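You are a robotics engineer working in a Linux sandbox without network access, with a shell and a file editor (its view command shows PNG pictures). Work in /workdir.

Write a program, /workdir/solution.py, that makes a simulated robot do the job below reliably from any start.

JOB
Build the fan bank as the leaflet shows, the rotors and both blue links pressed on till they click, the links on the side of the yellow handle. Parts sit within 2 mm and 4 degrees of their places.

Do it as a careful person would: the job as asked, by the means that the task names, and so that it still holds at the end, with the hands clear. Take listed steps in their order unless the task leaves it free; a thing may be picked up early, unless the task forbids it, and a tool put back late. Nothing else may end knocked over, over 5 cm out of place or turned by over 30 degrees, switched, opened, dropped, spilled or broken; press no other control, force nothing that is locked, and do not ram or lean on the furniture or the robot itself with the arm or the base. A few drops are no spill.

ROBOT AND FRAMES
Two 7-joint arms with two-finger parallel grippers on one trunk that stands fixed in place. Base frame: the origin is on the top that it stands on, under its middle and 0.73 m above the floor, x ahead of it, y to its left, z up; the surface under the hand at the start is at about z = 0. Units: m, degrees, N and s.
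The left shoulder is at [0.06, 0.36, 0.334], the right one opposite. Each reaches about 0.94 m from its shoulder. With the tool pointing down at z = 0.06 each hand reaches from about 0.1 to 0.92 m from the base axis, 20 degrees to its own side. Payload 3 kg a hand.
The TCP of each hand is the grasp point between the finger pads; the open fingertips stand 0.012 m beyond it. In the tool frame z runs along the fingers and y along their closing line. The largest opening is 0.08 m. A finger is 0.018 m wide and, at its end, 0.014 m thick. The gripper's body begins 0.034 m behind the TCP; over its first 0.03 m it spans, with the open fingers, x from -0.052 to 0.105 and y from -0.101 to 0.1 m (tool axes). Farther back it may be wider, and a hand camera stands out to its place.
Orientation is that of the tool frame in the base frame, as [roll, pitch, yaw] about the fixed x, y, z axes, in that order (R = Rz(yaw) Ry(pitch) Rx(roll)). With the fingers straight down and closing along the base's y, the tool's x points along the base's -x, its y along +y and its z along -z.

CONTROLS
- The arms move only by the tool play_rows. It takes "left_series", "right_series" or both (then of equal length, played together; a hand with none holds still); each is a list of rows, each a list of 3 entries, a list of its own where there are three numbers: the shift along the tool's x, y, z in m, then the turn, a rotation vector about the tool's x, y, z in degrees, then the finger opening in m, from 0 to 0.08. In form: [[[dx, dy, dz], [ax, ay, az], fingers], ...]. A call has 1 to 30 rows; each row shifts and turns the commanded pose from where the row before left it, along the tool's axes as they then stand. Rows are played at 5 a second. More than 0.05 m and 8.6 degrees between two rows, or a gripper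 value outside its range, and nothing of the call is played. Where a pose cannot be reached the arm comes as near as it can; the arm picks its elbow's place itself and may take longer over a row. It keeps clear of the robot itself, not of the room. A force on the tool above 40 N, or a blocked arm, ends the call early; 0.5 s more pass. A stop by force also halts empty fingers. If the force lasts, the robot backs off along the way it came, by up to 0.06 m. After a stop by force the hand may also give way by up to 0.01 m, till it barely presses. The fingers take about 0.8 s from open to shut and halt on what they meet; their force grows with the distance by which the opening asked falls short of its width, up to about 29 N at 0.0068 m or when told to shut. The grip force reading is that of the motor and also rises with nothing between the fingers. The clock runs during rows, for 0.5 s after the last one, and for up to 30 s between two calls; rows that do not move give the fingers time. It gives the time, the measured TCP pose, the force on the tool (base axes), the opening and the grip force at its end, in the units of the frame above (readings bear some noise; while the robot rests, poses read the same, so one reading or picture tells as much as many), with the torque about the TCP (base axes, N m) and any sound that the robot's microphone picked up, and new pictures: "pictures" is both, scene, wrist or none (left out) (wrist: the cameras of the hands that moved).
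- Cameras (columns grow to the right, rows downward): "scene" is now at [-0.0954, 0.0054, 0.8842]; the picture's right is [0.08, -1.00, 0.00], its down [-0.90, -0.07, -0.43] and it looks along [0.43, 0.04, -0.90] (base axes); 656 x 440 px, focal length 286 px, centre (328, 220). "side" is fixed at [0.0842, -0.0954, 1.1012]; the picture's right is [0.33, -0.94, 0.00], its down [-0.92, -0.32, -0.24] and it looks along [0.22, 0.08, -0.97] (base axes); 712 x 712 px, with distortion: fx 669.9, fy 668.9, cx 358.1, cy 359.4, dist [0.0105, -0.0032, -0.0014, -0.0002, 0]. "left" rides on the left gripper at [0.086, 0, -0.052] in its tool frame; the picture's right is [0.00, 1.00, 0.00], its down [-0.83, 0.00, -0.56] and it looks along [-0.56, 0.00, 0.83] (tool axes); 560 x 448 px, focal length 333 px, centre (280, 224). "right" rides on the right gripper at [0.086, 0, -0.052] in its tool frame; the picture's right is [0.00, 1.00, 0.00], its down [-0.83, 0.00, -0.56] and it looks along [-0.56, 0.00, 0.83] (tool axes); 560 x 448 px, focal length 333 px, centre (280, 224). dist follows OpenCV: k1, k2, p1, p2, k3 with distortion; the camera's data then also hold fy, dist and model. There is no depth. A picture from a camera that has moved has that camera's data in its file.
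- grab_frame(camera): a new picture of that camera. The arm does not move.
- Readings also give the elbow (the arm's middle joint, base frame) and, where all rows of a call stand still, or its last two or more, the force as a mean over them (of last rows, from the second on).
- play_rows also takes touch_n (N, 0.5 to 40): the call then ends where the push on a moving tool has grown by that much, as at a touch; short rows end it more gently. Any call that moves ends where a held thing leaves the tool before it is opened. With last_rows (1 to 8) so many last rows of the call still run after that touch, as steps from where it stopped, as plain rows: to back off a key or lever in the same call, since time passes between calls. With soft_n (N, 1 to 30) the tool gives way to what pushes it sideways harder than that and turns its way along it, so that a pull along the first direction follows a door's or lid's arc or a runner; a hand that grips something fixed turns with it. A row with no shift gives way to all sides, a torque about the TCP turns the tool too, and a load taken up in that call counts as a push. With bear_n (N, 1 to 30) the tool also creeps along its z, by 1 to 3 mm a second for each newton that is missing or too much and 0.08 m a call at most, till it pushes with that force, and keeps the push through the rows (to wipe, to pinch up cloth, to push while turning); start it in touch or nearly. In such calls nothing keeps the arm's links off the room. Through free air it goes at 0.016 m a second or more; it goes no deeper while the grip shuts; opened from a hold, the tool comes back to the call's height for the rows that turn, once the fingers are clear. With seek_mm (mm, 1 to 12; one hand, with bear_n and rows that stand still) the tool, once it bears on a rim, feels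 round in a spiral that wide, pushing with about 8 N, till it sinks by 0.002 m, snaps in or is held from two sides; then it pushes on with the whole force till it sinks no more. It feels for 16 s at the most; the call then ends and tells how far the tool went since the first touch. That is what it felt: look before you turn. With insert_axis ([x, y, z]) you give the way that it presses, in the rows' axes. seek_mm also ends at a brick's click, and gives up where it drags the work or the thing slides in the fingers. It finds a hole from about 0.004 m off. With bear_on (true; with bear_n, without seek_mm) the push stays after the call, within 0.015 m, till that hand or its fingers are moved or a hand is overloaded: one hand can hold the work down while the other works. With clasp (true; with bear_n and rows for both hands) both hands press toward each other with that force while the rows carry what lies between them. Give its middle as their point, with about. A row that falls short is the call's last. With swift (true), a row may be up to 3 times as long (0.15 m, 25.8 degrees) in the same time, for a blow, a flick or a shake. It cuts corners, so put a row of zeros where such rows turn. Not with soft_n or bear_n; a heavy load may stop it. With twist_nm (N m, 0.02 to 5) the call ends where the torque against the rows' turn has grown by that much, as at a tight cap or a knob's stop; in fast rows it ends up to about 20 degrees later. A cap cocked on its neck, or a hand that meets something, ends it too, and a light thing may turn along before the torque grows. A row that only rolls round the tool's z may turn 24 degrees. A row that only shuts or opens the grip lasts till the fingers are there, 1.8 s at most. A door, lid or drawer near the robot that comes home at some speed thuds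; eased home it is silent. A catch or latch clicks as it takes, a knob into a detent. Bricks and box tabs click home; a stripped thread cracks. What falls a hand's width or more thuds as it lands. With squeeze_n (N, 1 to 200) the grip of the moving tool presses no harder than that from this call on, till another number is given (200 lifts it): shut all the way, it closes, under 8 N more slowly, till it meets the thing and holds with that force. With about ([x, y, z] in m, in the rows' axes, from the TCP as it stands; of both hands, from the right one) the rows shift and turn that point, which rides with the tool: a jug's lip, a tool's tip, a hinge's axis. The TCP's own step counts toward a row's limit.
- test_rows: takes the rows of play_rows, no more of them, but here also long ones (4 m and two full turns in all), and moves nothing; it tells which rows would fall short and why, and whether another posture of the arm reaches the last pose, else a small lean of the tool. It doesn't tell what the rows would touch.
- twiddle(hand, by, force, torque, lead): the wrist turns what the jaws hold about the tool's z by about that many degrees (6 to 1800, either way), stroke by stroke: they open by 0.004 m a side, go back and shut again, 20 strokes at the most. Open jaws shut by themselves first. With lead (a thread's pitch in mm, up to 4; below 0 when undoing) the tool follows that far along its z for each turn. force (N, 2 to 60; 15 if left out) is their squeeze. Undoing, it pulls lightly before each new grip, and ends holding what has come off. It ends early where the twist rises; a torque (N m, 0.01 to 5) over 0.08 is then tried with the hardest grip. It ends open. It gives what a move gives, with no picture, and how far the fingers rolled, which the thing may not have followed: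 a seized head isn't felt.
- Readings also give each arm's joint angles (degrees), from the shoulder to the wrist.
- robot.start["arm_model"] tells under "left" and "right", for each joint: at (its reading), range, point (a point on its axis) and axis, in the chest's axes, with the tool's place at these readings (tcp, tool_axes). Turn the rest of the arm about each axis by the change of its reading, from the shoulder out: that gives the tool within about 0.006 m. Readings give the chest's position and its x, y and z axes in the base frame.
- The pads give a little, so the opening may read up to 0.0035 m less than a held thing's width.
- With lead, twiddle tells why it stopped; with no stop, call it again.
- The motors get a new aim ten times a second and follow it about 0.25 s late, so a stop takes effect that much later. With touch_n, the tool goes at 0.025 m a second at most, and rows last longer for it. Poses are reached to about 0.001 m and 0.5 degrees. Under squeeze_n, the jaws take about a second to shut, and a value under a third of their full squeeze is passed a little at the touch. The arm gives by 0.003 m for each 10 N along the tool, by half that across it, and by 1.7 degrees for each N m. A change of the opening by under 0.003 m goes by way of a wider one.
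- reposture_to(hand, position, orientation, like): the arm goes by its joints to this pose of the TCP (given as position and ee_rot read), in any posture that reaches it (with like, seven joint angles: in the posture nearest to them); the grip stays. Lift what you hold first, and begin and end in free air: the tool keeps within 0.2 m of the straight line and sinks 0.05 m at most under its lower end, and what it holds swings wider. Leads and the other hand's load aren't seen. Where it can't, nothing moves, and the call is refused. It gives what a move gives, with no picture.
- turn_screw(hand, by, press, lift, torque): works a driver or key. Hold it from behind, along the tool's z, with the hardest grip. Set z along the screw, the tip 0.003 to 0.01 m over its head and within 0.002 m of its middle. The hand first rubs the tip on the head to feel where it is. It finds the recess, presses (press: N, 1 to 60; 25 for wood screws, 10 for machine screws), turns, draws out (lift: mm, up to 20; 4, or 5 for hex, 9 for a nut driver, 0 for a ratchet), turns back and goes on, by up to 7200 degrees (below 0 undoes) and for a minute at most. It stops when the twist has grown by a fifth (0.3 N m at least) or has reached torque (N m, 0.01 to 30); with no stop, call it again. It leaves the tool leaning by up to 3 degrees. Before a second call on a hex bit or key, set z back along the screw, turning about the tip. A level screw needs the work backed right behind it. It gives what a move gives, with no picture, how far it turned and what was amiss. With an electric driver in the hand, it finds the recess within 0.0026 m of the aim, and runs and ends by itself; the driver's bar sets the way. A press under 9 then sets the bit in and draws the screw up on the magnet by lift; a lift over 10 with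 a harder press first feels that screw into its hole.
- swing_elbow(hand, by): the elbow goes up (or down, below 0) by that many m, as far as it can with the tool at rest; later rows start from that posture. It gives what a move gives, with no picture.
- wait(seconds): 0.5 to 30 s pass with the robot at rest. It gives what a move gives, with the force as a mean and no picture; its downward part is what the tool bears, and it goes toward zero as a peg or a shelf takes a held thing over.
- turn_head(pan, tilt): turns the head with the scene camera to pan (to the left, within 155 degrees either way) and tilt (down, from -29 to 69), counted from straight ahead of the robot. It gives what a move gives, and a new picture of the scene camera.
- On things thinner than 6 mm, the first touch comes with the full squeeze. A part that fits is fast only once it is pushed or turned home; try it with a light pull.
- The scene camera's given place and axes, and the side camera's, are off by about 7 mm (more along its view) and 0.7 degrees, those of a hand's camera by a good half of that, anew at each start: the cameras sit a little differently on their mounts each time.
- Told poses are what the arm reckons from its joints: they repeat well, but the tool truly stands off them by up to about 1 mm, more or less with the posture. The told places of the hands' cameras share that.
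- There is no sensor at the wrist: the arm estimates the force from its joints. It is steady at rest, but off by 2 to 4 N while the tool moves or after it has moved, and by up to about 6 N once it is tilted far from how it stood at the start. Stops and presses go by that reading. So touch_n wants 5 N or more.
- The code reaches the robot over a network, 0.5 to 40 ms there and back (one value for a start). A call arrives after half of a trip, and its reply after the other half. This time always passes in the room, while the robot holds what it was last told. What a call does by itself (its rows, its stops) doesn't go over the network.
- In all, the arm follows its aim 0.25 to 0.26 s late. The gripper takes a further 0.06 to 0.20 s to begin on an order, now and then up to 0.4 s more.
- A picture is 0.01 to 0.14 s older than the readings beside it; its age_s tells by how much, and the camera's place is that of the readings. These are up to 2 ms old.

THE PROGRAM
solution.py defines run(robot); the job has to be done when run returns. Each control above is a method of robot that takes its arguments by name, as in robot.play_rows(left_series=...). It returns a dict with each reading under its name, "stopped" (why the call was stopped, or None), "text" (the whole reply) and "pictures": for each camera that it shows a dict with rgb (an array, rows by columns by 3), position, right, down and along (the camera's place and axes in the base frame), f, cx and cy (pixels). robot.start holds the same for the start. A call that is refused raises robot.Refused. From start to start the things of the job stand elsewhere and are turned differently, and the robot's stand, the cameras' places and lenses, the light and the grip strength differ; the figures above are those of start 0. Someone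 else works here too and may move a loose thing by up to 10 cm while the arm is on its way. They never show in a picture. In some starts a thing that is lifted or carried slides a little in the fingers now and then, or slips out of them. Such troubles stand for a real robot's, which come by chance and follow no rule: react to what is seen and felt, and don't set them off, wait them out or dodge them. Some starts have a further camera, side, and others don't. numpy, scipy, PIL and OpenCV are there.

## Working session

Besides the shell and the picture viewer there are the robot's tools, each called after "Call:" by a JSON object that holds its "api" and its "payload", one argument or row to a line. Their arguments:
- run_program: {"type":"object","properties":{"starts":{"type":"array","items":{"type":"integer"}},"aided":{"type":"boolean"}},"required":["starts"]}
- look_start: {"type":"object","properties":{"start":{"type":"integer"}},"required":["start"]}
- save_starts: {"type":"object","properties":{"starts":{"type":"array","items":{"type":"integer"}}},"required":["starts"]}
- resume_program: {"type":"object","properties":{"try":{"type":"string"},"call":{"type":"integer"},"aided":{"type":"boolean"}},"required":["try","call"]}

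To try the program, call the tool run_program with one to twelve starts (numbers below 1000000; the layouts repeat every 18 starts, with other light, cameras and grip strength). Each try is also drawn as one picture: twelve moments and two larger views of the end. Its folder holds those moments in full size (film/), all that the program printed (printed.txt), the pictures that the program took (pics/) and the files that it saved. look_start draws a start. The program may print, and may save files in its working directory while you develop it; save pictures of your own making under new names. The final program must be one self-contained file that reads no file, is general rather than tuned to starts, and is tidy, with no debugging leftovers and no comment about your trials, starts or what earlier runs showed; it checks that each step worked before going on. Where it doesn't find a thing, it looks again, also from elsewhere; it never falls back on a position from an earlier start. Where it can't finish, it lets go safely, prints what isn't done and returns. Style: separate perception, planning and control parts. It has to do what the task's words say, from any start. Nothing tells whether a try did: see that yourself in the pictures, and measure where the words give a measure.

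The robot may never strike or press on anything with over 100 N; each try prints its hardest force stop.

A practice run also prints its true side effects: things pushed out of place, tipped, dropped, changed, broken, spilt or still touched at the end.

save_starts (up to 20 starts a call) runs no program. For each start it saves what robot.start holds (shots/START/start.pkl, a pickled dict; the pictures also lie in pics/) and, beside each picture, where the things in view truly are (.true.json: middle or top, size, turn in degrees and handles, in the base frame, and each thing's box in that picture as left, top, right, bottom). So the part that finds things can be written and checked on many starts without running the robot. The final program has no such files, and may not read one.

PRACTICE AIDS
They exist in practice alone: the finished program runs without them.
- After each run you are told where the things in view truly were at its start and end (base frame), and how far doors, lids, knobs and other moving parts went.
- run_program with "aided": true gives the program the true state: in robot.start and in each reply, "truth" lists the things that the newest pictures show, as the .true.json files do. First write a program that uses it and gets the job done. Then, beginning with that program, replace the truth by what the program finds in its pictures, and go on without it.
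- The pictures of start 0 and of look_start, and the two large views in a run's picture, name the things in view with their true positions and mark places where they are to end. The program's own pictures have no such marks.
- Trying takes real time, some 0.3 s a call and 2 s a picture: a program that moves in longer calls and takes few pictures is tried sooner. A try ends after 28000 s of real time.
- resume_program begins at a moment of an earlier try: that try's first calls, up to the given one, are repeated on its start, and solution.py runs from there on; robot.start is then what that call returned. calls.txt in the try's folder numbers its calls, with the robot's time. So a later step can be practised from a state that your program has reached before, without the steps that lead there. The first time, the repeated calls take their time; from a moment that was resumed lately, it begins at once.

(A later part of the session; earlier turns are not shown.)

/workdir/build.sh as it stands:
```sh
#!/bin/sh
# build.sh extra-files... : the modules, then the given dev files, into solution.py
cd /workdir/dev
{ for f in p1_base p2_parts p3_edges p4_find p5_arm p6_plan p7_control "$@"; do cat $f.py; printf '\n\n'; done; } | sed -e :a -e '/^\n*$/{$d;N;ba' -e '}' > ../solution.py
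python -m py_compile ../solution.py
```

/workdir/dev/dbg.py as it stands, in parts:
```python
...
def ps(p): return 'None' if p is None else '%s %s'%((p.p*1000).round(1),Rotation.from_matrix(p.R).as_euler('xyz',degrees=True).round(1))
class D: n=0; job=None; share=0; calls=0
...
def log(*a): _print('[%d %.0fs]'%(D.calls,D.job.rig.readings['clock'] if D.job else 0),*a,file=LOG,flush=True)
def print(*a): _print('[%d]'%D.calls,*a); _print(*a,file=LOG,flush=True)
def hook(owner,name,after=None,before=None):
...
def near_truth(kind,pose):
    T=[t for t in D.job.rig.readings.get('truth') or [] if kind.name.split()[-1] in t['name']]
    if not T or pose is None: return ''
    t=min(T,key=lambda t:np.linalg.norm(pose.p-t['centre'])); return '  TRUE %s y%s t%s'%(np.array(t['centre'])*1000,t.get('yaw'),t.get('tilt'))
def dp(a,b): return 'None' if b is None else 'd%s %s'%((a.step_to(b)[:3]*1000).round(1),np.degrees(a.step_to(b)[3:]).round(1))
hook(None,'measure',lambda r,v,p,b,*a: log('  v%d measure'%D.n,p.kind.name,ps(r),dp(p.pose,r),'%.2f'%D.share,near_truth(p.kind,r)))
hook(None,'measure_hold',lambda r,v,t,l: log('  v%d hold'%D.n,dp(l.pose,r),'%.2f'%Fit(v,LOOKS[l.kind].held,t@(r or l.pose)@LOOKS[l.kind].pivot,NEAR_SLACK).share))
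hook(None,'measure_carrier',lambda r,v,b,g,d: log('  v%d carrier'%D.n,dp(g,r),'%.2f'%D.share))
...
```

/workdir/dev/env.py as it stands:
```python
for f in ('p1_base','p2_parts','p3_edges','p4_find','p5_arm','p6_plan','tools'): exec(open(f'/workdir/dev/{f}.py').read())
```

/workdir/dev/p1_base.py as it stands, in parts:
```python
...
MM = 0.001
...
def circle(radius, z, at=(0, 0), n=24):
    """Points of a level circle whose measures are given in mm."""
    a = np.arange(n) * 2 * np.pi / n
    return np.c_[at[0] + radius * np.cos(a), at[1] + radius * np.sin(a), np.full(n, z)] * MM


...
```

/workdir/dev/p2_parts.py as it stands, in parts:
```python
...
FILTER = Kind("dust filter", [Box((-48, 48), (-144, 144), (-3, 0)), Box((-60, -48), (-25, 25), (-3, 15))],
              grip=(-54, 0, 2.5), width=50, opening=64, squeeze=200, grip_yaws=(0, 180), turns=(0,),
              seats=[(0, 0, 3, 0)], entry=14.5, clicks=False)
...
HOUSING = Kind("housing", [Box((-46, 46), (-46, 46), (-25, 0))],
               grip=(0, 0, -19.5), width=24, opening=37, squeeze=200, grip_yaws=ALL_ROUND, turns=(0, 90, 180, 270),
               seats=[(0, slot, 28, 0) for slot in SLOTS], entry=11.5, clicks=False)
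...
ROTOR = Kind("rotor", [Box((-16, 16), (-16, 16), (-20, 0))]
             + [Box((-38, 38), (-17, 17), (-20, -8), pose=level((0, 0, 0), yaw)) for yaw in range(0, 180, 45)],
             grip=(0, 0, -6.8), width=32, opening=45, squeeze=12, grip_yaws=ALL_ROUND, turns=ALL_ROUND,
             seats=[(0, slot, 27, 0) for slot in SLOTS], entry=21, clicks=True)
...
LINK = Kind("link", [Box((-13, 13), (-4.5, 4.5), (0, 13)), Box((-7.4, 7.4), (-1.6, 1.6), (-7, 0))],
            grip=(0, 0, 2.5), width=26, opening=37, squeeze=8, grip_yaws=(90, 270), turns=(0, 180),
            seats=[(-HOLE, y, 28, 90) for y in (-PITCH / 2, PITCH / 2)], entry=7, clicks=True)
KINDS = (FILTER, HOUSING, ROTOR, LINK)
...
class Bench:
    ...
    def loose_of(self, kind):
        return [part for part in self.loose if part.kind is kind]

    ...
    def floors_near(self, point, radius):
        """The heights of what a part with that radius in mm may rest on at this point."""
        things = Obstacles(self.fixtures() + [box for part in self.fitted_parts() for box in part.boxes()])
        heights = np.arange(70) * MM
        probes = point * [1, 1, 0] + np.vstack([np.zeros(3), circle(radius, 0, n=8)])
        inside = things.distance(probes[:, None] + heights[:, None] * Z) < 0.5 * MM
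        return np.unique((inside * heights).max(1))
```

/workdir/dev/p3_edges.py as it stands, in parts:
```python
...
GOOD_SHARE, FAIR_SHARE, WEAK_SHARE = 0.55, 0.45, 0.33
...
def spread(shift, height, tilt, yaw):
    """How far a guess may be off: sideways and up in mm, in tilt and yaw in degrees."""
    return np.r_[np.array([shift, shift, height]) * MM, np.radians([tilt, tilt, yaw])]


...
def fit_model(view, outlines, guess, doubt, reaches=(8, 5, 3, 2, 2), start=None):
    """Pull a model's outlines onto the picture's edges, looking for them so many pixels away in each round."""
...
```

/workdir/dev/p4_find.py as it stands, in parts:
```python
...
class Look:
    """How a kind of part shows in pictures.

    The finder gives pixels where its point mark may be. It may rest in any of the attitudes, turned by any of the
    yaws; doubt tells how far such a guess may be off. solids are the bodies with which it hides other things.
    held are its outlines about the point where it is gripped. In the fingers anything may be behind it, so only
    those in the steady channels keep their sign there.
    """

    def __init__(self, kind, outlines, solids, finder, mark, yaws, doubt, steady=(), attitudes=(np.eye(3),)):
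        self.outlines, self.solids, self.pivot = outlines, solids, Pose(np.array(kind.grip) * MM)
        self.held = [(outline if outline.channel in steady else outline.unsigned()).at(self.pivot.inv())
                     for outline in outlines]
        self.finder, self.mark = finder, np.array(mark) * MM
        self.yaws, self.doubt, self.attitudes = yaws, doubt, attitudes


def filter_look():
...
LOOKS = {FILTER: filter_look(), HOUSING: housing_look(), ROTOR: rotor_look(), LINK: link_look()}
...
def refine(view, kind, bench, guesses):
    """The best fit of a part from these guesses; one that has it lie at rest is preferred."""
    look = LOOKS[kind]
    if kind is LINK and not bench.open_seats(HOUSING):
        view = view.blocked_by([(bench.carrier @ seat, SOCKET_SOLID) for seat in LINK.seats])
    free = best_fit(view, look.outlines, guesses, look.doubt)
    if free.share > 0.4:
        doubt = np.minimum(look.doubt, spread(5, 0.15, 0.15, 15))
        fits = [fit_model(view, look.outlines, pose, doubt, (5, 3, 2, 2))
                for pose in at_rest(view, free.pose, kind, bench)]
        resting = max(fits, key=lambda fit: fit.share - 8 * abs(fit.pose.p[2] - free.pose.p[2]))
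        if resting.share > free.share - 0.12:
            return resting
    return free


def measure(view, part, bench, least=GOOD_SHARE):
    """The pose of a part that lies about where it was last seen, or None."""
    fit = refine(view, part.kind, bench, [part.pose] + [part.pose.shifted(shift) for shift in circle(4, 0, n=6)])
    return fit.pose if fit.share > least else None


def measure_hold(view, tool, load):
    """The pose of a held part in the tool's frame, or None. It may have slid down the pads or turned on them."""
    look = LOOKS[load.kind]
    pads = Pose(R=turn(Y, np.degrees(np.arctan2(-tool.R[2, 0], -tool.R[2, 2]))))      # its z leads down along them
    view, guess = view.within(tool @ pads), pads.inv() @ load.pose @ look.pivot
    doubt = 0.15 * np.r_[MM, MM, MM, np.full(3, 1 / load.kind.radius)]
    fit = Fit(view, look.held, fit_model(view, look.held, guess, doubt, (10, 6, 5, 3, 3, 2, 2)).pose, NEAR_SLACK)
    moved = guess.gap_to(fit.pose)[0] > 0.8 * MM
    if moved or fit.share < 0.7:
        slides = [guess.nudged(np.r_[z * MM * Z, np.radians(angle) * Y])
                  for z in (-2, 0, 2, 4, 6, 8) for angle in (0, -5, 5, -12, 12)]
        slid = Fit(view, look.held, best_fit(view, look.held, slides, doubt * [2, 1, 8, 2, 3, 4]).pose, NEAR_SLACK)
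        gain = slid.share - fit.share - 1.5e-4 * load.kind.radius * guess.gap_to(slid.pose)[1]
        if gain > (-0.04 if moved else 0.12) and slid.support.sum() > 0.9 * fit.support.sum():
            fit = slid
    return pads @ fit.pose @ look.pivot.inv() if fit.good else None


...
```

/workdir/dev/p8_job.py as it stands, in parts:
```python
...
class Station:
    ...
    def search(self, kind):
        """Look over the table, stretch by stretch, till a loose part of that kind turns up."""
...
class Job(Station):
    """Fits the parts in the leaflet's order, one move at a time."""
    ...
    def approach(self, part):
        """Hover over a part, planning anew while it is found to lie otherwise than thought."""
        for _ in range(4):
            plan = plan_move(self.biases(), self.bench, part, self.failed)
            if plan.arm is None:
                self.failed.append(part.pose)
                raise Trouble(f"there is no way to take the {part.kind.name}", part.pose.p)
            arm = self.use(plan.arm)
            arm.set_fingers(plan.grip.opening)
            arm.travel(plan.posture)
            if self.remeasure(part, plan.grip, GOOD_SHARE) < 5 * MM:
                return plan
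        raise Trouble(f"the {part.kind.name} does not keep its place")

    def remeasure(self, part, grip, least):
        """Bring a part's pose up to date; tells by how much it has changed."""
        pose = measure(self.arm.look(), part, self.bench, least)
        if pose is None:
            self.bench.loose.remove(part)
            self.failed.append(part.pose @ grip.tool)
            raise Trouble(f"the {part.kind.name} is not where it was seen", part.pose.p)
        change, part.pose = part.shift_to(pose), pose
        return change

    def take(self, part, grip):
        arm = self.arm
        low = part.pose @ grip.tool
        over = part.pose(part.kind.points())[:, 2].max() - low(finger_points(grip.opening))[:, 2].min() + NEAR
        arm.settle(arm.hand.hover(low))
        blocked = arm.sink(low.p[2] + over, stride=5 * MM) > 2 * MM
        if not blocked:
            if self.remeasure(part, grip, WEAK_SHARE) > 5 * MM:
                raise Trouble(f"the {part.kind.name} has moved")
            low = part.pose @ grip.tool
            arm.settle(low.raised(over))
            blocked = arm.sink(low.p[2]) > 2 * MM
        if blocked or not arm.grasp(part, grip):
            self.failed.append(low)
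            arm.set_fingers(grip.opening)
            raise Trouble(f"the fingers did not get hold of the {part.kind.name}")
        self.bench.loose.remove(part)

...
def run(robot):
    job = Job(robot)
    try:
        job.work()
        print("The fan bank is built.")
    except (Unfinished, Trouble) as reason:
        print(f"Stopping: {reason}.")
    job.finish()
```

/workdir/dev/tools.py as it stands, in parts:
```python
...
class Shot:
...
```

```bash
cd /workdir && python - <<'EOF'
def sub(f,a,b,n=1):
    s=open(f).read(); assert s.count(a)==n,(f,a,s.count(a)); open(f,'w').write(s.replace(a,b))
sub('dev/p2_parts.py','''        probes = point * [1, 1, 0] + np.vstack([np.zeros(3), circle(radius, 0, n=8)])
''','''        rings = np.linspace(0, radius, 2 + int(radius / 10))
        probes = point * [1, 1, 0] + np.vstack([circle(ring, 0, n=8) for ring in rings])
''')
F='dev/p4_find.py'
sub(F,'''    held are its outlines''','''    held are its outlines''')
sub(F,'''        self.yaws, self.doubt, self.attitudes = yaws, doubt, attitudes
''','''        self.yaws, self.doubt, self.attitudes = yaws, doubt, attitudes
        self.resting_doubt = np.minimum(doubt, spread(5, 0.15, 0.15, 15))
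''')
sub(F,'''        doubt = np.minimum(look.doubt, spread(5, 0.15, 0.15, 15))
        fits = [fit_model(view, look.outlines, pose, doubt, (5, 3, 2, 2))
''','''        fits = [fit_model(view, look.outlines, pose, look.resting_doubt, (5, 3, 2, 2))
''')
sub(F,'''def measure_hold(view, tool, load):''','''def follow(view, part, bench):
    """The pose of a part that has just been measured, or None. Its height and tilt stand unless they fit badly."""
    look = LOOKS[part.kind]
    fit = fit_model(view, look.outlines, part.pose, look.resting_doubt)
    return fit.pose if fit.good else measure(view, part, bench, WEAK_SHARE)


def measure_hold(view, tool, load):''')
J='dev/p8_job.py'
sub(J,'self.remeasure(part, plan.grip, GOOD_SHARE)','self.remeasure(part, plan.grip, measure)')
sub(J,'self.remeasure(part, grip, WEAK_SHARE)','self.remeasure(part, grip, follow)')
sub(J,'def remeasure(self, part, grip, least):','def remeasure(self, part, grip, gauge):')
sub(J,'''        """Bring a part's pose up to date; tells by how much it has changed."""
        pose = measure(self.arm.look(), part, self.bench, least)''','''        """Bring a part's pose up to date with a new picture; tells by how much it has changed."""
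        pose = gauge(self.arm.look(), part, self.bench)''')
sub(J,'''    except (Unfinished, Trouble) as reason:''','''    except Exception as reason:''')
sub('dev/dbg.py',"hook(None,'measure_hold'","hook(None,'follow',lambda r,v,p,b: log('  v%d follow'%D.n,p.kind.name,ps(r),dp(p.pose,r),'%.2f'%D.share,near_truth(p.kind,r)))\nhook(None,'measure_hold'")
s=open('dev/dbg.py').read()
s+='''
_work=Job.work
def _w(j):
    try: return _work(j)
    except Exception:
        import traceback; log(traceback.format_exc()); raise
Job.work=_w
'''
open('dev/dbg.py','w').write(s)
EOF
cat > dev/t_x.py <<'EOF'
exec(open('/workdir/dev/env.py').read())
import re
# near looks: follow() against the truth
E={}
for d in sorted(glob.glob('/workdir/runs/01[346]_*')):
    R=os.path.basename(d); L=open(d+'/log.txt').read().splitlines()
    for i,l in enumerate(L):
        m=re.search(r'v(\d+) measure (dust filter|housing|rotor|link) \[(.*?)\].*TRUE \[(.*?)\] y(.*) t(.*)',l)
        if not m or 'sink to' not in L[i-1]: continue
        s=Shot(R,int(m[1])); k=[k for k in KINDS if k.name==m[2]][0]; old=np.array(m[3].split(),float)
        p=min(s.bench.loose_of(k),key=lambda p:np.linalg.norm(p.pose.p*1000-old))
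        mid={FILTER:(-6,0,6),HOUSING:(0,0,-12.5),ROTOR:(0,0,-10),LINK:(0,0,3)}[k]
        T=np.array(m[4].split(),float)
        row=[]
        for r in (measure(s.view,p,s.bench,0.33),follow(s.view,p,s.bench)):
            e=r(np.array(mid)*MM)*1000-T; row+=[np.hypot(*e[:2]),abs(e[2]),abs(r.tilt-float(m[6]))]
        E.setdefault(k.name,[]).append(row)
        if row[3]>1.5 or row[4]>1.3 or row[5]>2: print(R,m[1],k.name,np.array(row))
for k,a in E.items(): print(k,len(a),'mean',np.mean(a,0),'max',np.max(a,0))
EOF
time python dev/t_x.py
```

```text
013_start11 48 rotor [1.61 0.07 0.08 1.61 0.07 0.1 ]
013_start12 21 housing [0.93 1.96 0.33 0.95 2.03 0.36]
013_start16 34 housing [1.53 0.26 0.24 1.53 0.25 0.26]
013_start16 37 housing [1.8  0.36 0.27 1.8  0.35 0.29]
013_start17 33 housing [1.8  0.43 0.35 1.8  0.43 0.35]
014_start112 71 link [2.47 0.23 0.1  2.45 0.23 0.08]
014_start116 81 link [2.12 0.79 0.07 2.32 0.85 0.09]
016_start2 24 housing [1.76 0.46 0.44 1.77 0.47 0.51]
016_start2 30 housing [1.67 0.65 0.28 1.67 0.66 0.32]
016_start2 43 housing [2.06 0.26 0.26 1.97 0.19 0.36]
dust filter 27 mean [0.46 0.14 0.11 0.44 0.35 0.16] max [0.97 2.27 2.12 1.01 0.72 0.45]
housing 86 mean [0.61 0.61 0.22 0.61 0.63 0.25] max [2.06 1.96 0.51 1.97 2.03 0.81]
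rotor 81 mean [0.59 0.08 0.05 0.6  0.1  0.07] max [1.61 0.26 0.18 1.61 0.36 0.21]
link 110 mean [0.69 0.39 0.17 0.69 0.4  0.04] max [2.47 1.4  5.1  2.45 1.14 0.18]
real	0m56.419s
user	0m54.729s
sys	0m1.521s
```

```bash
cd /workdir && grep -n -B4 -A5 " v71 " runs/014_start112/log.txt | cut -c1-190; grep -n -B4 -A5 " v81 " runs/014_start116/log.txt | cut -c1-190;  grep -n -B4 -A5 " v43 " runs/016_start2/log.txt | cut -c1-190; ./build.sh p8_job dbg
```

```text
161-[420 484s] v69 stock L(503,-300,18/t90)
162-[420 484s] PLAN link [ 503.3 -301.    18.5] [  90.    -0.  -117.3] left cost 2.0 lean -32 open 37 stand [ 51  52   7  83 -53  24  71]
163-[426 492s]   v70 measure link [ 504.  -301.7   18.5] [  90.   -0. -117.] d[ 0.8 -0.7 -0. ] [-0.  -0.   0.3] 0.96   TRUE [ 500. -299.   19.] y-117.0 t90
164-[431 498s]     sink to 41.5 F7 left -0.5 F [-0.3  0.   2.6]
165:[432 498s]   v71 measure link [ 504.6 -302.    18.8] [  89.9   -0.1 -118.3] d[ 0.5 -0.3  0.2] [ 0.   0.1 -1.3] 0.87   TRUE [ 500. -299.   19.] y-117.0 t90
166-[437 503s]     sink to 30.4 F7 left 0.2 F [ 2.1 -1.5  1.7]
167-[438 504s]     grasp True 25.2 28.6
168-[440 506s]   v72 hold d[-0.  0. -0.] [-0.   1.2 -0.2] 1.00
169-[446 514s]   v73 hold d[0.  0.  0.1] [ 0.3 -0.  -0.2] 0.74
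170-[446 514s]   v73 stand d[-0.5 -0.5  0.2] [ 0. -0. -0.] 0.92
179-[489 549s] v79 stock L(514,-317,18/t90)
180-[489 549s] PLAN link [ 514.7 -317.5   18.5] [  90.    -0.  -114.8] left cost 2.0 lean -32 open 37 stand [ 55  55   3  77 -45  27  68]
181-[495 558s]   v80 measure link [ 515.2 -318.1   18.3] [  90.    -0.  -114.4] d[ 0.4 -0.6 -0.2] [0.  0.  0.4] 0.93   TRUE [ 512. -316.   19.] y-115.0 t90
182-[500 564s]     sink to 41.3 F7 left 0.6 F [ 1.3 -1.2 -1. ]
183:[501 564s]   v81 measure link [ 516.4 -318.6   18.2] [  89.9    0.  -114.8] d[ 1.2 -0.5 -0.1] [ 0.   0.  -0.4] 0.95   TRUE [ 512. -316.   19.] y-115.0 t90
184-[506 568s]     sink to 29.9 F7 left 0.0 F [ 2.4  0.4 -1.2]
185-[507 569s]     grasp True 25.3 29.6
186-[509 571s]   v82 hold d[ 0.2 -0.   0.3] [ 0.5  1.6 -0.3] 0.99
187-[515 578s]   v83 hold d[0.4 0.  0.6] [-0.4  2.6  0.3] 0.82
188-[515 578s]   v83 stand d[-0.3 -0.5  0.4] [ 0. -0.  0.] 0.68
73-[222 253s]   v41 measure housing [278.4 368.7  35. ] [-7.1  6.7 42.8] d[ 0.4  0.8 -1. ] [-9.8  0.1  0.4] 0.80   TRUE [280. 366.  23.] y43.0 t10
74-[222 253s] PLAN housing [278.4 368.7  35. ] [-7.1  6.7 42.8] right cost 1.9 lean 24 open 37 seat [67 68  1 45 24 80 80]
75-[226 259s]   v42 measure housing [278.  368.5  35.2] [-6.9  6.7 42.8] d[-0.4 -0.3  0.3] [ 0.2  0.1 -0.1] 0.76   TRUE [280. 366.  23.] y43.0 t10
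76-[231 264s]     sink to 69.4 F7 left 0.0 F [ 0.1 -0.7  1.1]
77:[232 264s]   v43 measure housing [278.2 368.3  35.6] [-6.6  7.9 42.6] d[ 0.2 -0.2  0.3] [-0.5  1.1 -0.2] 0.77   TRUE [280. 366.  23.] y43.0 t10
78-[237 271s]     sink to 31.0 F7 left -0.2 F [-0.6  0.3  0.1]
79-[238 272s]     grasp True 22.9 24.6
80-[240 274s]   v44 hold d[-0.7 -0.5  0.5] [-0.4 -0.7 -0.4] 0.95
81-[244 280s]   v45 hold d[-0.   0.1  0. ] [ 0. -0. -0.] 0.93
82-[244 280s]   v45 carrier d[-0.2 -0.4 -0.4] [ 0.6 -0.  -0.1] 0.73
```

Call:
{"api": "run_program", "payload": {
  "starts": [200,201,202,203,204,205,206,207,208,209,210,211],
  "aided": true
}}

```text
start 200: the program ran to its end; ended at 900 s after 798 calls; force stops 0; side effects: none; picture: runs/017_start200/film.png
truly, at the start (base frame, m): dust filter middle [0.396, -0.065, 0.032], turned -90.0 degrees; fan housing middle [0.162, 0.172, 0.027], turned 130.0 degrees; fan housing middle [0.28, 0.366, 0.023], turned 43.0 degrees; fan housing middle [0.387, 0.178, 0.027], turned 95.0 degrees; pink rotor middle [0.23, -0.29, 0.024], turned -90.0 degrees; pink rotor middle [0.23, -0.41, 0.024], turned -90.0 degrees; pink rotor middle [0.355, -0.4, 0.024], turned -90.0 degrees; blue link middle [0.207, -0.502, 0.01], turned 93.0 degrees; blue link middle [0.364, -0.242, 0.019], turned 50.0 degrees; fan leaflet middle [0.58, -0.065, 0.133], turned -90.0 degrees; teal work board middle [0.31, -0.065, 0.012], turned -90.0 degrees; fan carrier middle [0.246, -0.065, 0.024], turned -90.0 degrees
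truly, at the end (base frame, m): dust filter middle [0.245, -0.065, 0.028], turned -90.0 degrees; fan housing middle [0.25, -0.159, 0.035], turned -180.0 degrees; fan housing middle [0.25, -0.065, 0.035], turned 90.0 degrees; fan housing middle [0.249, 0.029, 0.035], turned 90.0 degrees; pink rotor middle [0.251, -0.159, 0.036], turned -60.0 degrees; pink rotor middle [0.25, -0.065, 0.036], turned 5.0 degrees; pink rotor middle [0.249, 0.03, 0.036], turned -60.0 degrees; blue link middle [0.209, -0.018, 0.05], turned -89.0 degrees; blue link middle [0.209, -0.112, 0.05], turned 90.0 degrees
[158] the housing slipped out of the fingers
[487] the link slipped out of the fingers
[515] there is no way to set the link down
[516] there is no way to set the link down
[517] there is no way to set the link down
[600] the right arm did not get through: refused: it found no way there; nothing moved
[603] the right arm did not get through: refused: it found no way there; nothing moved
[606] the right arm did not get through: refused: it found no way there; nothing moved
[795] The fan bank is built.

start 201: the program ran to its end; ended at 590 s after 538 calls; force stops 0; side effects: none; picture: runs/017_start201/film.png
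truly, at the start (base frame, m): dust filter middle [0.449, -0.039, 0.032], turned 88.0 degrees; fan housing middle [0.285, 0.213, 0.027], turned -90.0 degrees; fan housing middle [0.314, 0.43, 0.02], turned -90.0 degrees; fan housing middle [0.476, 0.279, 0.027], turned -164.0 degrees; pink rotor middle [0.28, -0.24, 0.024], turned -90.0 degrees; pink rotor middle [0.28, -0.36, 0.024], turned -90.0 degrees; pink rotor middle [0.405, -0.35, 0.024], turned -90.0 degrees; blue link middle [0.504, -0.264, 0.019], turned -65.0 degrees; blue link middle [0.492, -0.307, 0.019], turned 94.0 degrees; fan leaflet middle [0.63, -0.015, 0.133], turned -90.0 degrees; teal work board middle [0.36, -0.015, 0.012], turned -90.0 degrees; fan carrier middle [0.296, -0.015, 0.024], turned -90.0 degrees
truly, at the end (base frame, m): dust filter middle [0.294, -0.016, 0.028], turned -90.0 degrees; fan housing middle [0.3, -0.109, 0.035], turned -90.0 degrees; fan housing middle [0.3, 0.079, 0.035], turned -180.0 degrees; fan housing middle [0.3, -0.015, 0.035], turned 180.0 degrees; pink rotor middle [0.3, -0.109, 0.036], turned -60.0 degrees; pink rotor middle [0.3, -0.014, 0.036], turned -30.0 degrees; pink rotor middle [0.3, 0.079, 0.036], turned -90.0 degrees; blue link middle [0.258, -0.062, 0.05], turned 89.0 degrees; blue link middle [0.259, 0.032, 0.05], turned 89.0 degrees
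[535] The fan bank is built.

start 202: the program ran to its end; ended at 581 s after 530 calls; force stops 0; side effects: none; picture: runs/017_start202/film.png
truly, at the start (base frame, m): dust filter middle [0.446, -0.115, 0.032], turned -90.0 degrees; fan housing middle [0.248, 0.121, 0.027], turned -166.0 degrees; fan housing middle [0.253, 0.244, 0.027], turned 175.0 degrees; fan housing middle [0.451, 0.161, 0.027], turned -11.0 degrees; pink rotor middle [0.28, -0.34, 0.024], turned -90.0 degrees; pink rotor middle [0.28, -0.46, 0.024], turned -90.0 degrees; pink rotor middle [0.405, -0.45, 0.024], turned -90.0 degrees; blue link middle [0.5, -0.299, 0.019], turned -117.0 degrees; blue link middle [0.36, -0.337, 0.019], turned 11.0 degrees; fan leaflet middle [0.63, -0.115, 0.133], turned -90.0 degrees; teal work board middle [0.36, -0.115, 0.012], turned -90.0 degrees; fan carrier middle [0.296, -0.115, 0.024], turned -90.0 degrees
truly, at the end (base frame, m): dust filter middle [0.295, -0.115, 0.028], turned -90.0 degrees; fan housing middle [0.301, -0.209, 0.035], turned -180.0 degrees; fan housing middle [0.3, -0.02, 0.035], turned -180.0 degrees; fan housing middle [0.3, -0.114, 0.035], turned 0.0 degrees; pink rotor middle [0.301, -0.209, 0.036], turned -60.0 degrees; pink rotor middle [0.3, -0.114, 0.036], turned -30.0 degrees; pink rotor middle [0.3, -0.02, 0.036], turned -30.0 degrees; blue link middle [0.258, -0.068, 0.05], turned 90.0 degrees; blue link middle [0.259, -0.162, 0.05], turned 90.0 degrees
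[96] the dust filter stopped 12 mm over its seat
[527] The fan bank is built.

start 203: the program ran to its end; ended at 665 s after 591 calls; force stops 0; side effects: none; picture: runs/017_start203/film.png
truly, at the start (base frame, m): dust filter middle [0.446, -0.115, 0.032], turned -90.0 degrees; fan housing middle [0.319, 0.104, 0.027], turned 12.0 degrees; fan housing middle [0.213, 0.259, 0.027], turned 116.0 degrees; fan housing middle [0.378, 0.228, 0.027], turned -103.0 degrees; pink rotor middle [0.28, -0.34, 0.024], turned -90.0 degrees; pink rotor middle [0.28, -0.46, 0.024], turned -90.0 degrees; pink rotor middle [0.405, -0.45, 0.024], turned -90.0 degrees; blue link middle [0.413, -0.293, 0.019], turned -144.0 degrees; blue link middle [0.505, -0.425, 0.019], turned -147.0 degrees; fan leaflet middle [0.63, -0.115, 0.133], turned -90.0 degrees; teal work board middle [0.36, -0.115, 0.012], turned -90.0 degrees; fan carrier middle [0.296, -0.115, 0.024], turned -90.0 degrees
truly, at the end (base frame, m): dust filter middle [0.294, -0.115, 0.028], turned -90.0 degrees; fan housing middle [0.3, -0.209, 0.035], turned 0.0 degrees; fan housing middle [0.3, -0.021, 0.035], turned 90.0 degrees; fan housing middle [0.3, -0.115, 0.035], turned 180.0 degrees; pink rotor middle [0.3, -0.209, 0.036], turned -60.0 degrees; pink rotor middle [0.3, -0.115, 0.036], turned -30.0 degrees; pink rotor middle [0.3, -0.021, 0.036], turned -30.0 degrees; blue link middle [0.259, -0.162, 0.05], turned 90.0 degrees; blue link middle [0.259, -0.068, 0.05], turned 90.0 degrees
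[588] The fan bank is built.

start 204: the program ran to its end; ended at 666 s after 575 calls; force stops 0; side effects: none; picture: runs/017_start204/film.png
truly, at the start (base frame, m): dust filter middle [0.446, -0.115, 0.032], turned -90.0 degrees; fan housing middle [0.187, 0.109, 0.022], turned 8.0 degrees; fan housing middle [0.197, 0.241, 0.024], turned -100.0 degrees; fan housing middle [0.335, 0.127, 0.027], turned 89.0 degrees; pink rotor middle [0.28, -0.34, 0.024], turned -90.0 degrees; pink rotor middle [0.28, -0.46, 0.024], turned -90.0 degrees; pink rotor middle [0.405, -0.45, 0.024], turned -90.0 degrees; blue link middle [0.214, -0.168, 0.019], turned 74.0 degrees; blue link middle [0.345, -0.538, 0.005], turned 0.0 degrees; fan leaflet middle [0.626, -0.104, 0.133], turned -89.0 degrees; teal work board middle [0.36, -0.115, 0.012], turned -90.0 degrees; fan carrier middle [0.296, -0.115, 0.024], turned -90.0 degrees
truly, at the end (base frame, m): dust filter middle [0.295, -0.115, 0.028], turned -90.0 degrees; fan housing middle [0.301, -0.209, 0.035], turned 0.0 degrees; fan housing middle [0.3, -0.021, 0.035], turned -180.0 degrees; fan housing middle [0.301, -0.115, 0.035], turned 90.0 degrees; pink rotor middle [0.301, -0.209, 0.036], turned -64.0 degrees; pink rotor middle [0.301, -0.115, 0.036], turned -33.0 degrees; pink rotor middle [0.3, -0.021, 0.036], turned -30.0 degrees; blue link middle [0.259, -0.162, 0.05], turned 90.0 degrees; blue link middle [0.259, -0.068, 0.05], turned 91.0 degrees
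[572] The fan bank is built.

start 205: the program ran to its end; ended at 680 s after 609 calls; force stops 0; side effects: none; picture: runs/017_start205/film.png
truly, at the start (base frame, m): dust filter middle [0.446, 0.035, 0.032], turned -90.0 degrees; fan housing middle [0.285, 0.263, 0.027], turned -90.0 degrees; fan housing middle [0.306, 0.469, 0.022], turned 85.0 degrees; fan housing middle [0.471, 0.334, 0.027], turned -167.0 degrees; pink rotor middle [0.28, -0.19, 0.024], turned -90.0 degrees; pink rotor middle [0.28, -0.31, 0.024], turned -90.0 degrees; pink rotor middle [0.405, -0.3, 0.024], turned -90.0 degrees; blue link middle [0.411, -0.155, 0.019], turned -117.0 degrees; blue link middle [0.477, -0.278, 0.019], turned 150.0 degrees; fan leaflet middle [0.63, 0.035, 0.133], turned -90.0 degrees; teal work board middle [0.36, 0.035, 0.012], turned -90.0 degrees; fan carrier middle [0.296, 0.035, 0.024], turned -90.0 degrees
truly, at the end (base frame, m): dust filter middle [0.293, 0.035, 0.028], turned -90.0 degrees; fan housing middle [0.299, -0.058, 0.035], turned -90.0 degrees; fan housing middle [0.3, 0.13, 0.035], turned 0.0 degrees; fan housing middle [0.299, 0.036, 0.035], turned 180.0 degrees; pink rotor middle [0.299, -0.058, 0.036], turned -60.0 degrees; pink rotor middle [0.3, 0.036, 0.036], turned -30.0 degrees; pink rotor middle [0.3, 0.13, 0.036], turned -30.0 degrees; blue link middle [0.258, -0.011, 0.05], turned 90.0 degrees; blue link middle [0.258, 0.083, 0.05], turned 91.0 degrees
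[606] The fan bank is built.

start 206: the program ran to its end; ended at 622 s after 550 calls; force stops 0; side effects: none; picture: runs/017_start206/film.png
truly, at the start (base frame, m): dust filter middle [0.451, 0.073, 0.032], turned 84.0 degrees; fan housing middle [0.285, 0.263, 0.027], turned -90.0 degrees; fan housing middle [0.308, 0.388, 0.027], turned -176.0 degrees; fan housing middle [0.501, 0.331, 0.027], turned -10.0 degrees; pink rotor middle [0.28, -0.19, 0.024], turned -90.0 degrees; pink rotor middle [0.28, -0.31, 0.024], turned -90.0 degrees; pink rotor middle [0.405, -0.3, 0.024], turned -90.0 degrees; blue link middle [0.184, -0.163, 0.005], turned 54.0 degrees; blue link middle [0.512, -0.316, 0.019], turned -115.0 degrees; fan leaflet middle [0.631, 0.026, 0.133], turned -90.0 degrees; teal work board middle [0.36, 0.035, 0.012], turned -90.0 degrees; fan carrier middle [0.296, 0.035, 0.024], turned -90.0 degrees
truly, at the end (base frame, m): dust filter middle [0.295, 0.035, 0.028], turned -90.0 degrees; fan housing middle [0.3, -0.06, 0.035], turned -90.0 degrees; fan housing middle [0.3, 0.129, 0.035], turned 180.0 degrees; fan housing middle [0.3, 0.035, 0.035], turned -90.0 degrees; pink rotor middle [0.3, -0.06, 0.036], turned -91.0 degrees; pink rotor middle [0.301, 0.035, 0.036], turned -31.0 degrees; pink rotor middle [0.3, 0.129, 0.036], turned -30.0 degrees; blue link middle [0.259, -0.012, 0.05], turned -90.0 degrees; blue link middle [0.259, 0.082, 0.05], turned 90.0 degrees
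[547] The fan bank is built.

start 207: the program ran to its end; ended at 710 s after 652 calls; force stops 1, the hardest at 40 N; side effects: none; picture: runs/017_start207/film.png
truly, at the start (base frame, m): dust filter middle [0.446, -0.015, 0.032], turned -90.0 degrees; fan housing middle [0.218, 0.211, 0.027], turned -108.0 degrees; fan housing middle [0.265, 0.352, 0.027], turned 77.0 degrees; fan housing middle [0.425, 0.296, 0.027], turned -117.0 degrees; pink rotor middle [0.28, -0.24, 0.024], turned -90.0 degrees; pink rotor middle [0.28, -0.36, 0.024], turned -90.0 degrees; pink rotor middle [0.405, -0.35, 0.024], turned -90.0 degrees; blue link middle [0.475, -0.305, 0.019], turned -2.0 degrees; blue link middle [0.495, -0.386, 0.019], turned 159.0 degrees; fan leaflet middle [0.63, -0.015, 0.133], turned -90.0 degrees; teal work board middle [0.36, -0.015, 0.012], turned -90.0 degrees; fan carrier middle [0.296, -0.015, 0.024], turned -90.0 degrees
truly, at the end (base frame, m): dust filter middle [0.294, -0.016, 0.028], turned -90.0 degrees; fan housing middle [0.3, -0.109, 0.035], turned 180.0 degrees; fan housing middle [0.3, 0.08, 0.035], turned 0.0 degrees; fan housing middle [0.3, -0.015, 0.035], turned -90.0 degrees; pink rotor middle [0.3, -0.109, 0.036], turned -60.0 degrees; pink rotor middle [0.3, -0.015, 0.036], turned -33.0 degrees; pink rotor middle [0.3, 0.079, 0.036], turned -84.0 degrees; blue link middle [0.259, -0.062, 0.05], turned 90.0 degrees; blue link middle [0.259, 0.032, 0.05], turned 90.0 degrees
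[201] something is in the way of the housing
[340] the rotor stopped 13 mm over its seat
[359] the rotor stopped 13 mm over its seat
[381] the rotor stopped 13 mm over its seat
[390] the rotor slipped out of the fingers
[649] The fan bank is built.

start 208: the program ran to its end; ended at 565 s after 499 calls; force stops 0; side effects: none; picture: runs/017_start208/film.png
truly, at the start (base frame, m): dust filter middle [0.396, -0.065, 0.032], turned -90.0 degrees; fan housing middle [0.235, 0.163, 0.027], turned -90.0 degrees; fan housing middle [0.313, 0.319, 0.027], turned 107.0 degrees; fan housing middle [0.382, 0.178, 0.027], turned 25.0 degrees; pink rotor middle [0.23, -0.29, 0.024], turned -90.0 degrees; pink rotor middle [0.23, -0.41, 0.024], turned -90.0 degrees; pink rotor middle [0.355, -0.4, 0.024], turned -90.0 degrees; blue link middle [0.327, -0.318, 0.019], turned -156.0 degrees; blue link middle [0.478, -0.368, 0.01], turned -58.0 degrees; fan leaflet middle [0.58, -0.065, 0.133], turned -90.0 degrees; teal work board middle [0.31, -0.065, 0.012], turned -90.0 degrees; fan carrier middle [0.246, -0.065, 0.024], turned -90.0 degrees
truly, at the end (base frame, m): dust filter middle [0.245, -0.066, 0.028], turned -90.0 degrees; fan housing middle [0.251, -0.159, 0.035], turned -90.0 degrees; fan housing middle [0.249, 0.029, 0.035], turned 90.0 degrees; fan housing middle [0.25, -0.066, 0.035], turned 0.0 degrees; pink rotor middle [0.251, -0.159, 0.036], turned -63.0 degrees; pink rotor middle [0.25, -0.065, 0.036], turned 3.0 degrees; pink rotor middle [0.249, 0.029, 0.036], turned -60.0 degrees; blue link middle [0.209, -0.112, 0.05], turned 91.0 degrees; blue link middle [0.208, -0.018, 0.05], turned -90.0 degrees
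[153] the housing slipped out of the fingers
[496] The fan bank is built.

start 209: the program ran to its end; ended at 526 s after 465 calls; force stops 0; side effects: none; picture: runs/017_start209/film.png
truly, at the start (base frame, m): dust filter middle [0.446, -0.015, 0.032], turned -90.0 degrees; fan housing middle [0.229, 0.234, 0.027], turned -45.0 degrees; fan housing middle [0.313, 0.382, 0.027], turned -50.0 degrees; fan housing middle [0.465, 0.35, 0.027], turned 33.0 degrees; pink rotor middle [0.28, -0.24, 0.024], turned -90.0 degrees; pink rotor middle [0.28, -0.36, 0.024], turned -90.0 degrees; pink rotor middle [0.405, -0.35, 0.024], turned -90.0 degrees; blue link middle [0.192, -0.049, 0.01], turned -30.0 degrees; blue link middle [0.426, -0.27, 0.019], turned -149.0 degrees; fan leaflet middle [0.63, -0.015, 0.133], turned -90.0 degrees; teal work board middle [0.36, -0.015, 0.012], turned -90.0 degrees; fan carrier middle [0.296, -0.015, 0.024], turned -90.0 degrees
truly, at the end (base frame, m): dust filter middle [0.294, -0.015, 0.028], turned -90.0 degrees; fan housing middle [0.3, -0.108, 0.035], turned 180.0 degrees; fan housing middle [0.3, 0.08, 0.035], turned -90.0 degrees; fan housing middle [0.3, -0.014, 0.035], turned 0.0 degrees; pink rotor middle [0.3, -0.108, 0.036], turned -60.0 degrees; pink rotor middle [0.3, -0.014, 0.036], turned -30.0 degrees; pink rotor middle [0.3, 0.08, 0.036], turned -87.0 degrees; blue link middle [0.258, -0.062, 0.05], turned -90.0 degrees; blue link middle [0.259, 0.032, 0.05], turned 90.0 degrees
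[462] The fan bank is built.

start 210: the program ran to its end; ended at 598 s after 534 calls; force stops 0; side effects: none; picture: runs/017_start210/film.png
truly, at the start (base frame, m): dust filter middle [0.446, 0.085, 0.032], turned -90.0 degrees; fan housing middle [0.285, 0.313, 0.027], turned -90.0 degrees; fan housing middle [0.258, 0.458, 0.027], turned 30.0 degrees; fan housing middle [0.451, 0.334, 0.027], turned 86.0 degrees; pink rotor middle [0.28, -0.14, 0.024], turned -90.0 degrees; pink rotor middle [0.28, -0.26, 0.024], turned -90.0 degrees; pink rotor middle [0.405, -0.25, 0.024], turned -90.0 degrees; blue link middle [0.426, -0.085, 0.019], turned 102.0 degrees; blue link middle [0.293, -0.34, 0.01], turned 12.0 degrees; fan leaflet middle [0.633, 0.034, 0.133], turned -90.0 degrees; teal work board middle [0.36, 0.085, 0.012], turned -90.0 degrees; fan carrier middle [0.296, 0.085, 0.024], turned -90.0 degrees
truly, at the end (base frame, m): dust filter middle [0.294, 0.085, 0.028], turned -90.0 degrees; fan housing middle [0.3, -0.009, 0.035], turned -90.0 degrees; fan housing middle [0.3, 0.179, 0.035], turned 0.0 degrees; fan housing middle [0.3, 0.085, 0.035], turned 90.0 degrees; pink rotor middle [0.3, -0.009, 0.036], turned -58.0 degrees; pink rotor middle [0.3, 0.085, 0.036], turned -60.0 degrees; pink rotor middle [0.3, 0.179, 0.036], turned -60.0 degrees; blue link middle [0.259, 0.038, 0.05], turned 90.0 degrees; blue link middle [0.258, 0.132, 0.05], turned 89.0 degrees
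[233] the rotor slipped out of the fingers
[441] the link slipped out of the fingers
[531] The fan bank is built.

start 211: the program ran to its end; ended at 447 s after 411 calls; force stops 0; side effects: none; picture: runs/017_start211/film.png
truly, at the start (base frame, m): dust filter middle [0.446, 0.085, 0.032], turned -90.0 degrees; fan housing middle [0.285, 0.313, 0.027], turned -90.0 degrees; fan housing middle [0.298, 0.479, 0.027], turned 22.0 degrees; fan housing middle [0.445, 0.342, 0.027], turned -13.0 degrees; pink rotor middle [0.28, -0.14, 0.024], turned -90.0 degrees; pink rotor middle [0.28, -0.26, 0.024], turned -90.0 degrees; pink rotor middle [0.405, -0.25, 0.024], turned -90.0 degrees; blue link middle [0.191, -0.016, 0.01], turned -118.0 degrees; blue link middle [0.192, -0.251, 0.01], turned -106.0 degrees; fan leaflet middle [0.628, 0.067, 0.133], turned -90.0 degrees; teal work board middle [0.36, 0.085, 0.012], turned -90.0 degrees; fan carrier middle [0.296, 0.085, 0.024], turned -90.0 degrees
truly, at the end (base frame, m): dust filter middle [0.295, 0.086, 0.028], turned -90.0 degrees; fan housing middle [0.3, -0.009, 0.035], turned -90.0 degrees; fan housing middle [0.3, 0.178, 0.035], turned 0.0 degrees; fan housing middle [0.3, 0.084, 0.035], turned 0.0 degrees; pink rotor middle [0.301, -0.009, 0.036], turned -60.0 degrees; pink rotor middle [0.3, 0.085, 0.036], turned -60.0 degrees; pink rotor middle [0.3, 0.178, 0.036], turned -60.0 degrees; blue link middle [0.259, 0.038, 0.05], turned -89.0 degrees; blue link middle [0.259, 0.132, 0.05], turned -90.0 degrees
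[408] The fan bank is built.
```

```bash
cd /workdir; awk -F'[][ ]' '$2>=185 && $2<=215 || $2>=318 && $2<=420 || $0 !~ /^\[/' runs/017_start207/log.txt | cut -c1-190
```

```text
[186 211s]     sink to 32.6 F7 left 0.2 F [-1.3 -1.1  2.9]
[187 212s]     grasp True 22.6 36.4
[189 214s]   v34 hold d[ 0.2 -0.2 -0.1] [-0.1 -0.1  0. ] 0.85
[195 220s]   v35 hold d[-0.  -0.   0.3] [-0.2  0.  -0.4] 0.58
[195 220s]   v35 carrier d[-0.2 -0.3  0.1] [0.1 0.4 0. ] 0.79
[201 228s]     sink to 56.8 F7 left 4.1 F [-0.4 -0.3  1.7]
something is in the way of the housing
[203 229s]   v36 hold d[-2.   0.6  0.4] [2.9 8.3 4. ] 0.91
[207 233s]   v37 hold d[-0.  0.  0.] [-0.  0.  0.] 0.92
[207 233s]   v37 carrier d[ 0.2 -0.2 -0. ] [0.1 0.3 0.1] 0.87
[212 238s]     sink to 56.5 F7 left -0.1 F [-0.6 -1.7  0.3]
[213 238s]   v38 hold d[-0.1  0.   0. ] [-0.  -0.   0.1] 0.89
[213 238s]   v38 carrier d[ 0.2 -0.8  0.8] [0.1 0.  0. ] 0.94
[318 352s]     sink to 39.3 F7 left 0.6 F [ 0.1 -1.7  1.7]
[319 354s]     grasp True 31.3 10.2
[321 356s]   v54 hold d[-0.   0.1  5.3] [-0.4 -0.3  0. ] 0.92
[327 363s]   v55 hold d[0. 0. 0.] [-0.1 -0.   0. ] 0.91
[327 363s]   v55 carrier d[-0.3  0.2 -0.4] [-0.1 -0.1  0.2] 0.81
[332 368s]     sink to 80.8 F7 left -0.6 F [ 0.5 -1.3  1.6]
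[334 369s]   v56 hold d[-0.   0.1 -0. ] [ 0.  0. -0.] 0.90
[334 369s]   v56 carrier d[-0.4 -0.   0.1] [ 0.1  0.1 -0.1] 0.81
[340 376s]     sink to 51.5 F7 left 18.1 F [ 0.1 -1.8  1.9]
the rotor stopped 13 mm over its seat
[342 377s]   v57 hold d[-0.8 -0.1  0.6] [ 0.6 10.5 -0.4] 0.92
[346 381s]   v58 hold d[ 0. -0. -0.] [ 0.1  0.  -0. ] 0.94
[346 381s]   v58 carrier d[ 0.3  0.2 -0.3] [-0.  -0.2  0.2] 0.81
[351 385s]     sink to 81.2 F7 left 0.3 F [ 0.  -1.6  0.6]
[353 386s]   v59 hold d[ 0. -0. -0.] [ 0.1  0.  -0. ] 0.94
[353 386s]   v59 carrier d[ 0.  -0.2 -0.1] [ 0.   0.1 -0. ] 0.79
[359 393s]     sink to 51.5 F7 left 17.9 F [-0.1 -1.   2.2]
the rotor stopped 13 mm over its seat
[361 394s]   v60 hold d[-1.   0.   0.6] [ 0.8 10.  -0.5] 0.91
[368 402s]   v61 hold d[ 0. -0.  0.] [-0.1  0.   0. ] 0.86
[368 402s]   v61 carrier d[-0.2 -0.  -0.3] [-0. -0.  0.] 0.84
[373 407s]     sink to 80.6 F7 left 0.4 F [-0.5 -1.2  0.6]
[375 408s]   v62 hold d[0. 0. 0.] [-0.1  0.1  0. ] 0.85
[375 408s]   v62 carrier d[0.  0.1 0.1] [ 0.  -0.  -0.1] 0.83
[381 414s]     sink to 51.2 F7 left 18.0 F [ 0.5 -2.4  0.9]
the rotor stopped 13 mm over its seat
[383 416s]   v63 hold d[-0.9  0.1  0.8] [ 0.6  9.7 -0.8] 0.84
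[389 424s]    ! reposture_to stopped (left hand): the held thing left the tool; the commanded pose is now the measured one
the rotor slipped out of the fingers
[395 431s] v64 stock L(494,-389,18/t90) R(412,-344,33/t0) L(475,-301,18/t90)
[395 431s] PLAN rotor [ 412.  -344.3   34. ] [0. 0. 0.] left cost 0.5 lean 0 open 45 seat [61 64  4 53 -4 63 35]
[399 435s]   v65 measure rotor [ 412.1 -344.3   33.9] [0. 0. 0.] d[ 0.  0. -0.] [ 0.  0. -0.] 0.92   TRUE [ 412. -344.   24.] y-84.0 t0
[404 440s]     sink to 49.5 F7 left -0.7 F [ 0.3 -0.9  0.8]
[405 440s]   v66 follow rotor [ 412.1 -344.2   33.9] [ 0. -0. -0.] d[ 0.   0.1 -0. ] [-0. -0. -0.] 0.81   TRUE [ 412. -344.   24.] y-84.0 t0
[410 444s]     sink to 39.1 F7 left -0.0 F [ 0.6 -0.6  0.2]
[411 447s]     grasp True 31.3 9.4
[413 449s]   v67 hold d[-0.2 -0.  -0.2] [-0.   0.1  0. ] 0.92
[418 455s]   v68 hold d[-0.  0.  0.] [-0.  0.  0.] 0.95
[418 455s]   v68 carrier d[ 0.7  0.4 -0.4] [ 0.  -0.1 -0.2] 0.80
The fan bank is built.
```

```bash
cd /workdir && sed -n 6,30p runs/017_start202/log.txt | cut -c1-190
```

```text
[63 80s] PLAN dust filter [ 452.  -114.7   26. ] [ 0.   0.  -0.2] left cost 0.5 lean 10 open 64 seat [ 45  30   8 115   6  42  47]
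[67 88s]   v14 measure dust filter [ 451.8 -115.    25.9] [ 0.   0.1 -0.1] d[-0.2 -0.3 -0.1] [0.  0.  0.1] 0.73   TRUE [ 446. -115.   32.] y-90.0 t0
[72 93s]     sink to 57.9 F7 left -0.3 F [-0.9  1.1  0.6]
[73 93s]   v15 follow dust filter [ 452.  -114.6   25.8] [ 0.   0.1 -0.1] d[ 0.2  0.4 -0.1] [-0. -0.  0.] 0.76   TRUE [ 446. -115.   32.] y-90.0 t0
[78 98s]     sink to 41.8 F7 left 0.2 F [0.2 0.5 0.5]
[79 100s]     grasp True 49.3 25.7
[81 101s]   v16 hold d[ 0.3 -0.   0.2] [-0. -0.  0.] 0.99
[84 103s]   v17 hold d[ 0.1 -0.  -0. ] [-0.  0.  0.] 0.91
[84 103s]   v17 carrier d[-0.4 -0.2  0.1] [-0.   0.  -0.1] 0.89
[89 108s]     sink to 56.3 F7 left -0.4 F [-0.2  1.4  0.8]
[90 108s]   v18 hold d[ 0.1 -0.  -0. ] [-0.  0.  0.] 0.99
[90 108s]   v18 carrier d[-0.1  0.  -0. ] [-0. -0.  0.] 0.63
[96 115s]     sink to 33.1 F7 left 17.5 F [-0.5  0.4  0.5]
the dust filter stopped 12 mm over its seat
[98 116s]   v19 hold d[ 0.1 -0.1 -0. ] [-0.1  0.   0.1] 0.90
[101 118s]   v20 hold d[ 0.1 -0.  -0. ] [-0. -0.  0.] 0.93
[101 118s]   v20 carrier d[0.1 0.1 0.1] [ 0.  -0.   0.1] 0.90
[106 123s]     sink to 56.1 F7 left 0.9 F [-0.7  0.6  0. ]
[107 123s]   v21 hold d[ 0.1 -0.  -0. ] [-0.  0.  0.] 0.99
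[107 123s]   v21 carrier d[ 0.3 -0.   0.1] [-0.  0.  0.] 0.61
[113 130s]     sink to 33.1 F7 left 4.9 F [-0.8  0.5  0.4]
[113 130s]     pressed dust filter left -0.2 d[-0.  -0.8 -0.2] [ 0.   0.  -0.1]
[116 133s]   v22 carrier d[ 0.1 -0.1  0. ] [ 0.  -0.1  0.1] 0.88
[116 133s]   v22 measure dust filter [ 300.8 -115.3   21.9] [ 0.  -0.1 -0.2] d[ 0.8 -0.5 -0.4] [-0.   0.1 -0.1] 0.73   TRUE [ 295. -115.   28.] y-90.0 t0
[116 133s]   SEATED dust filter 0
```

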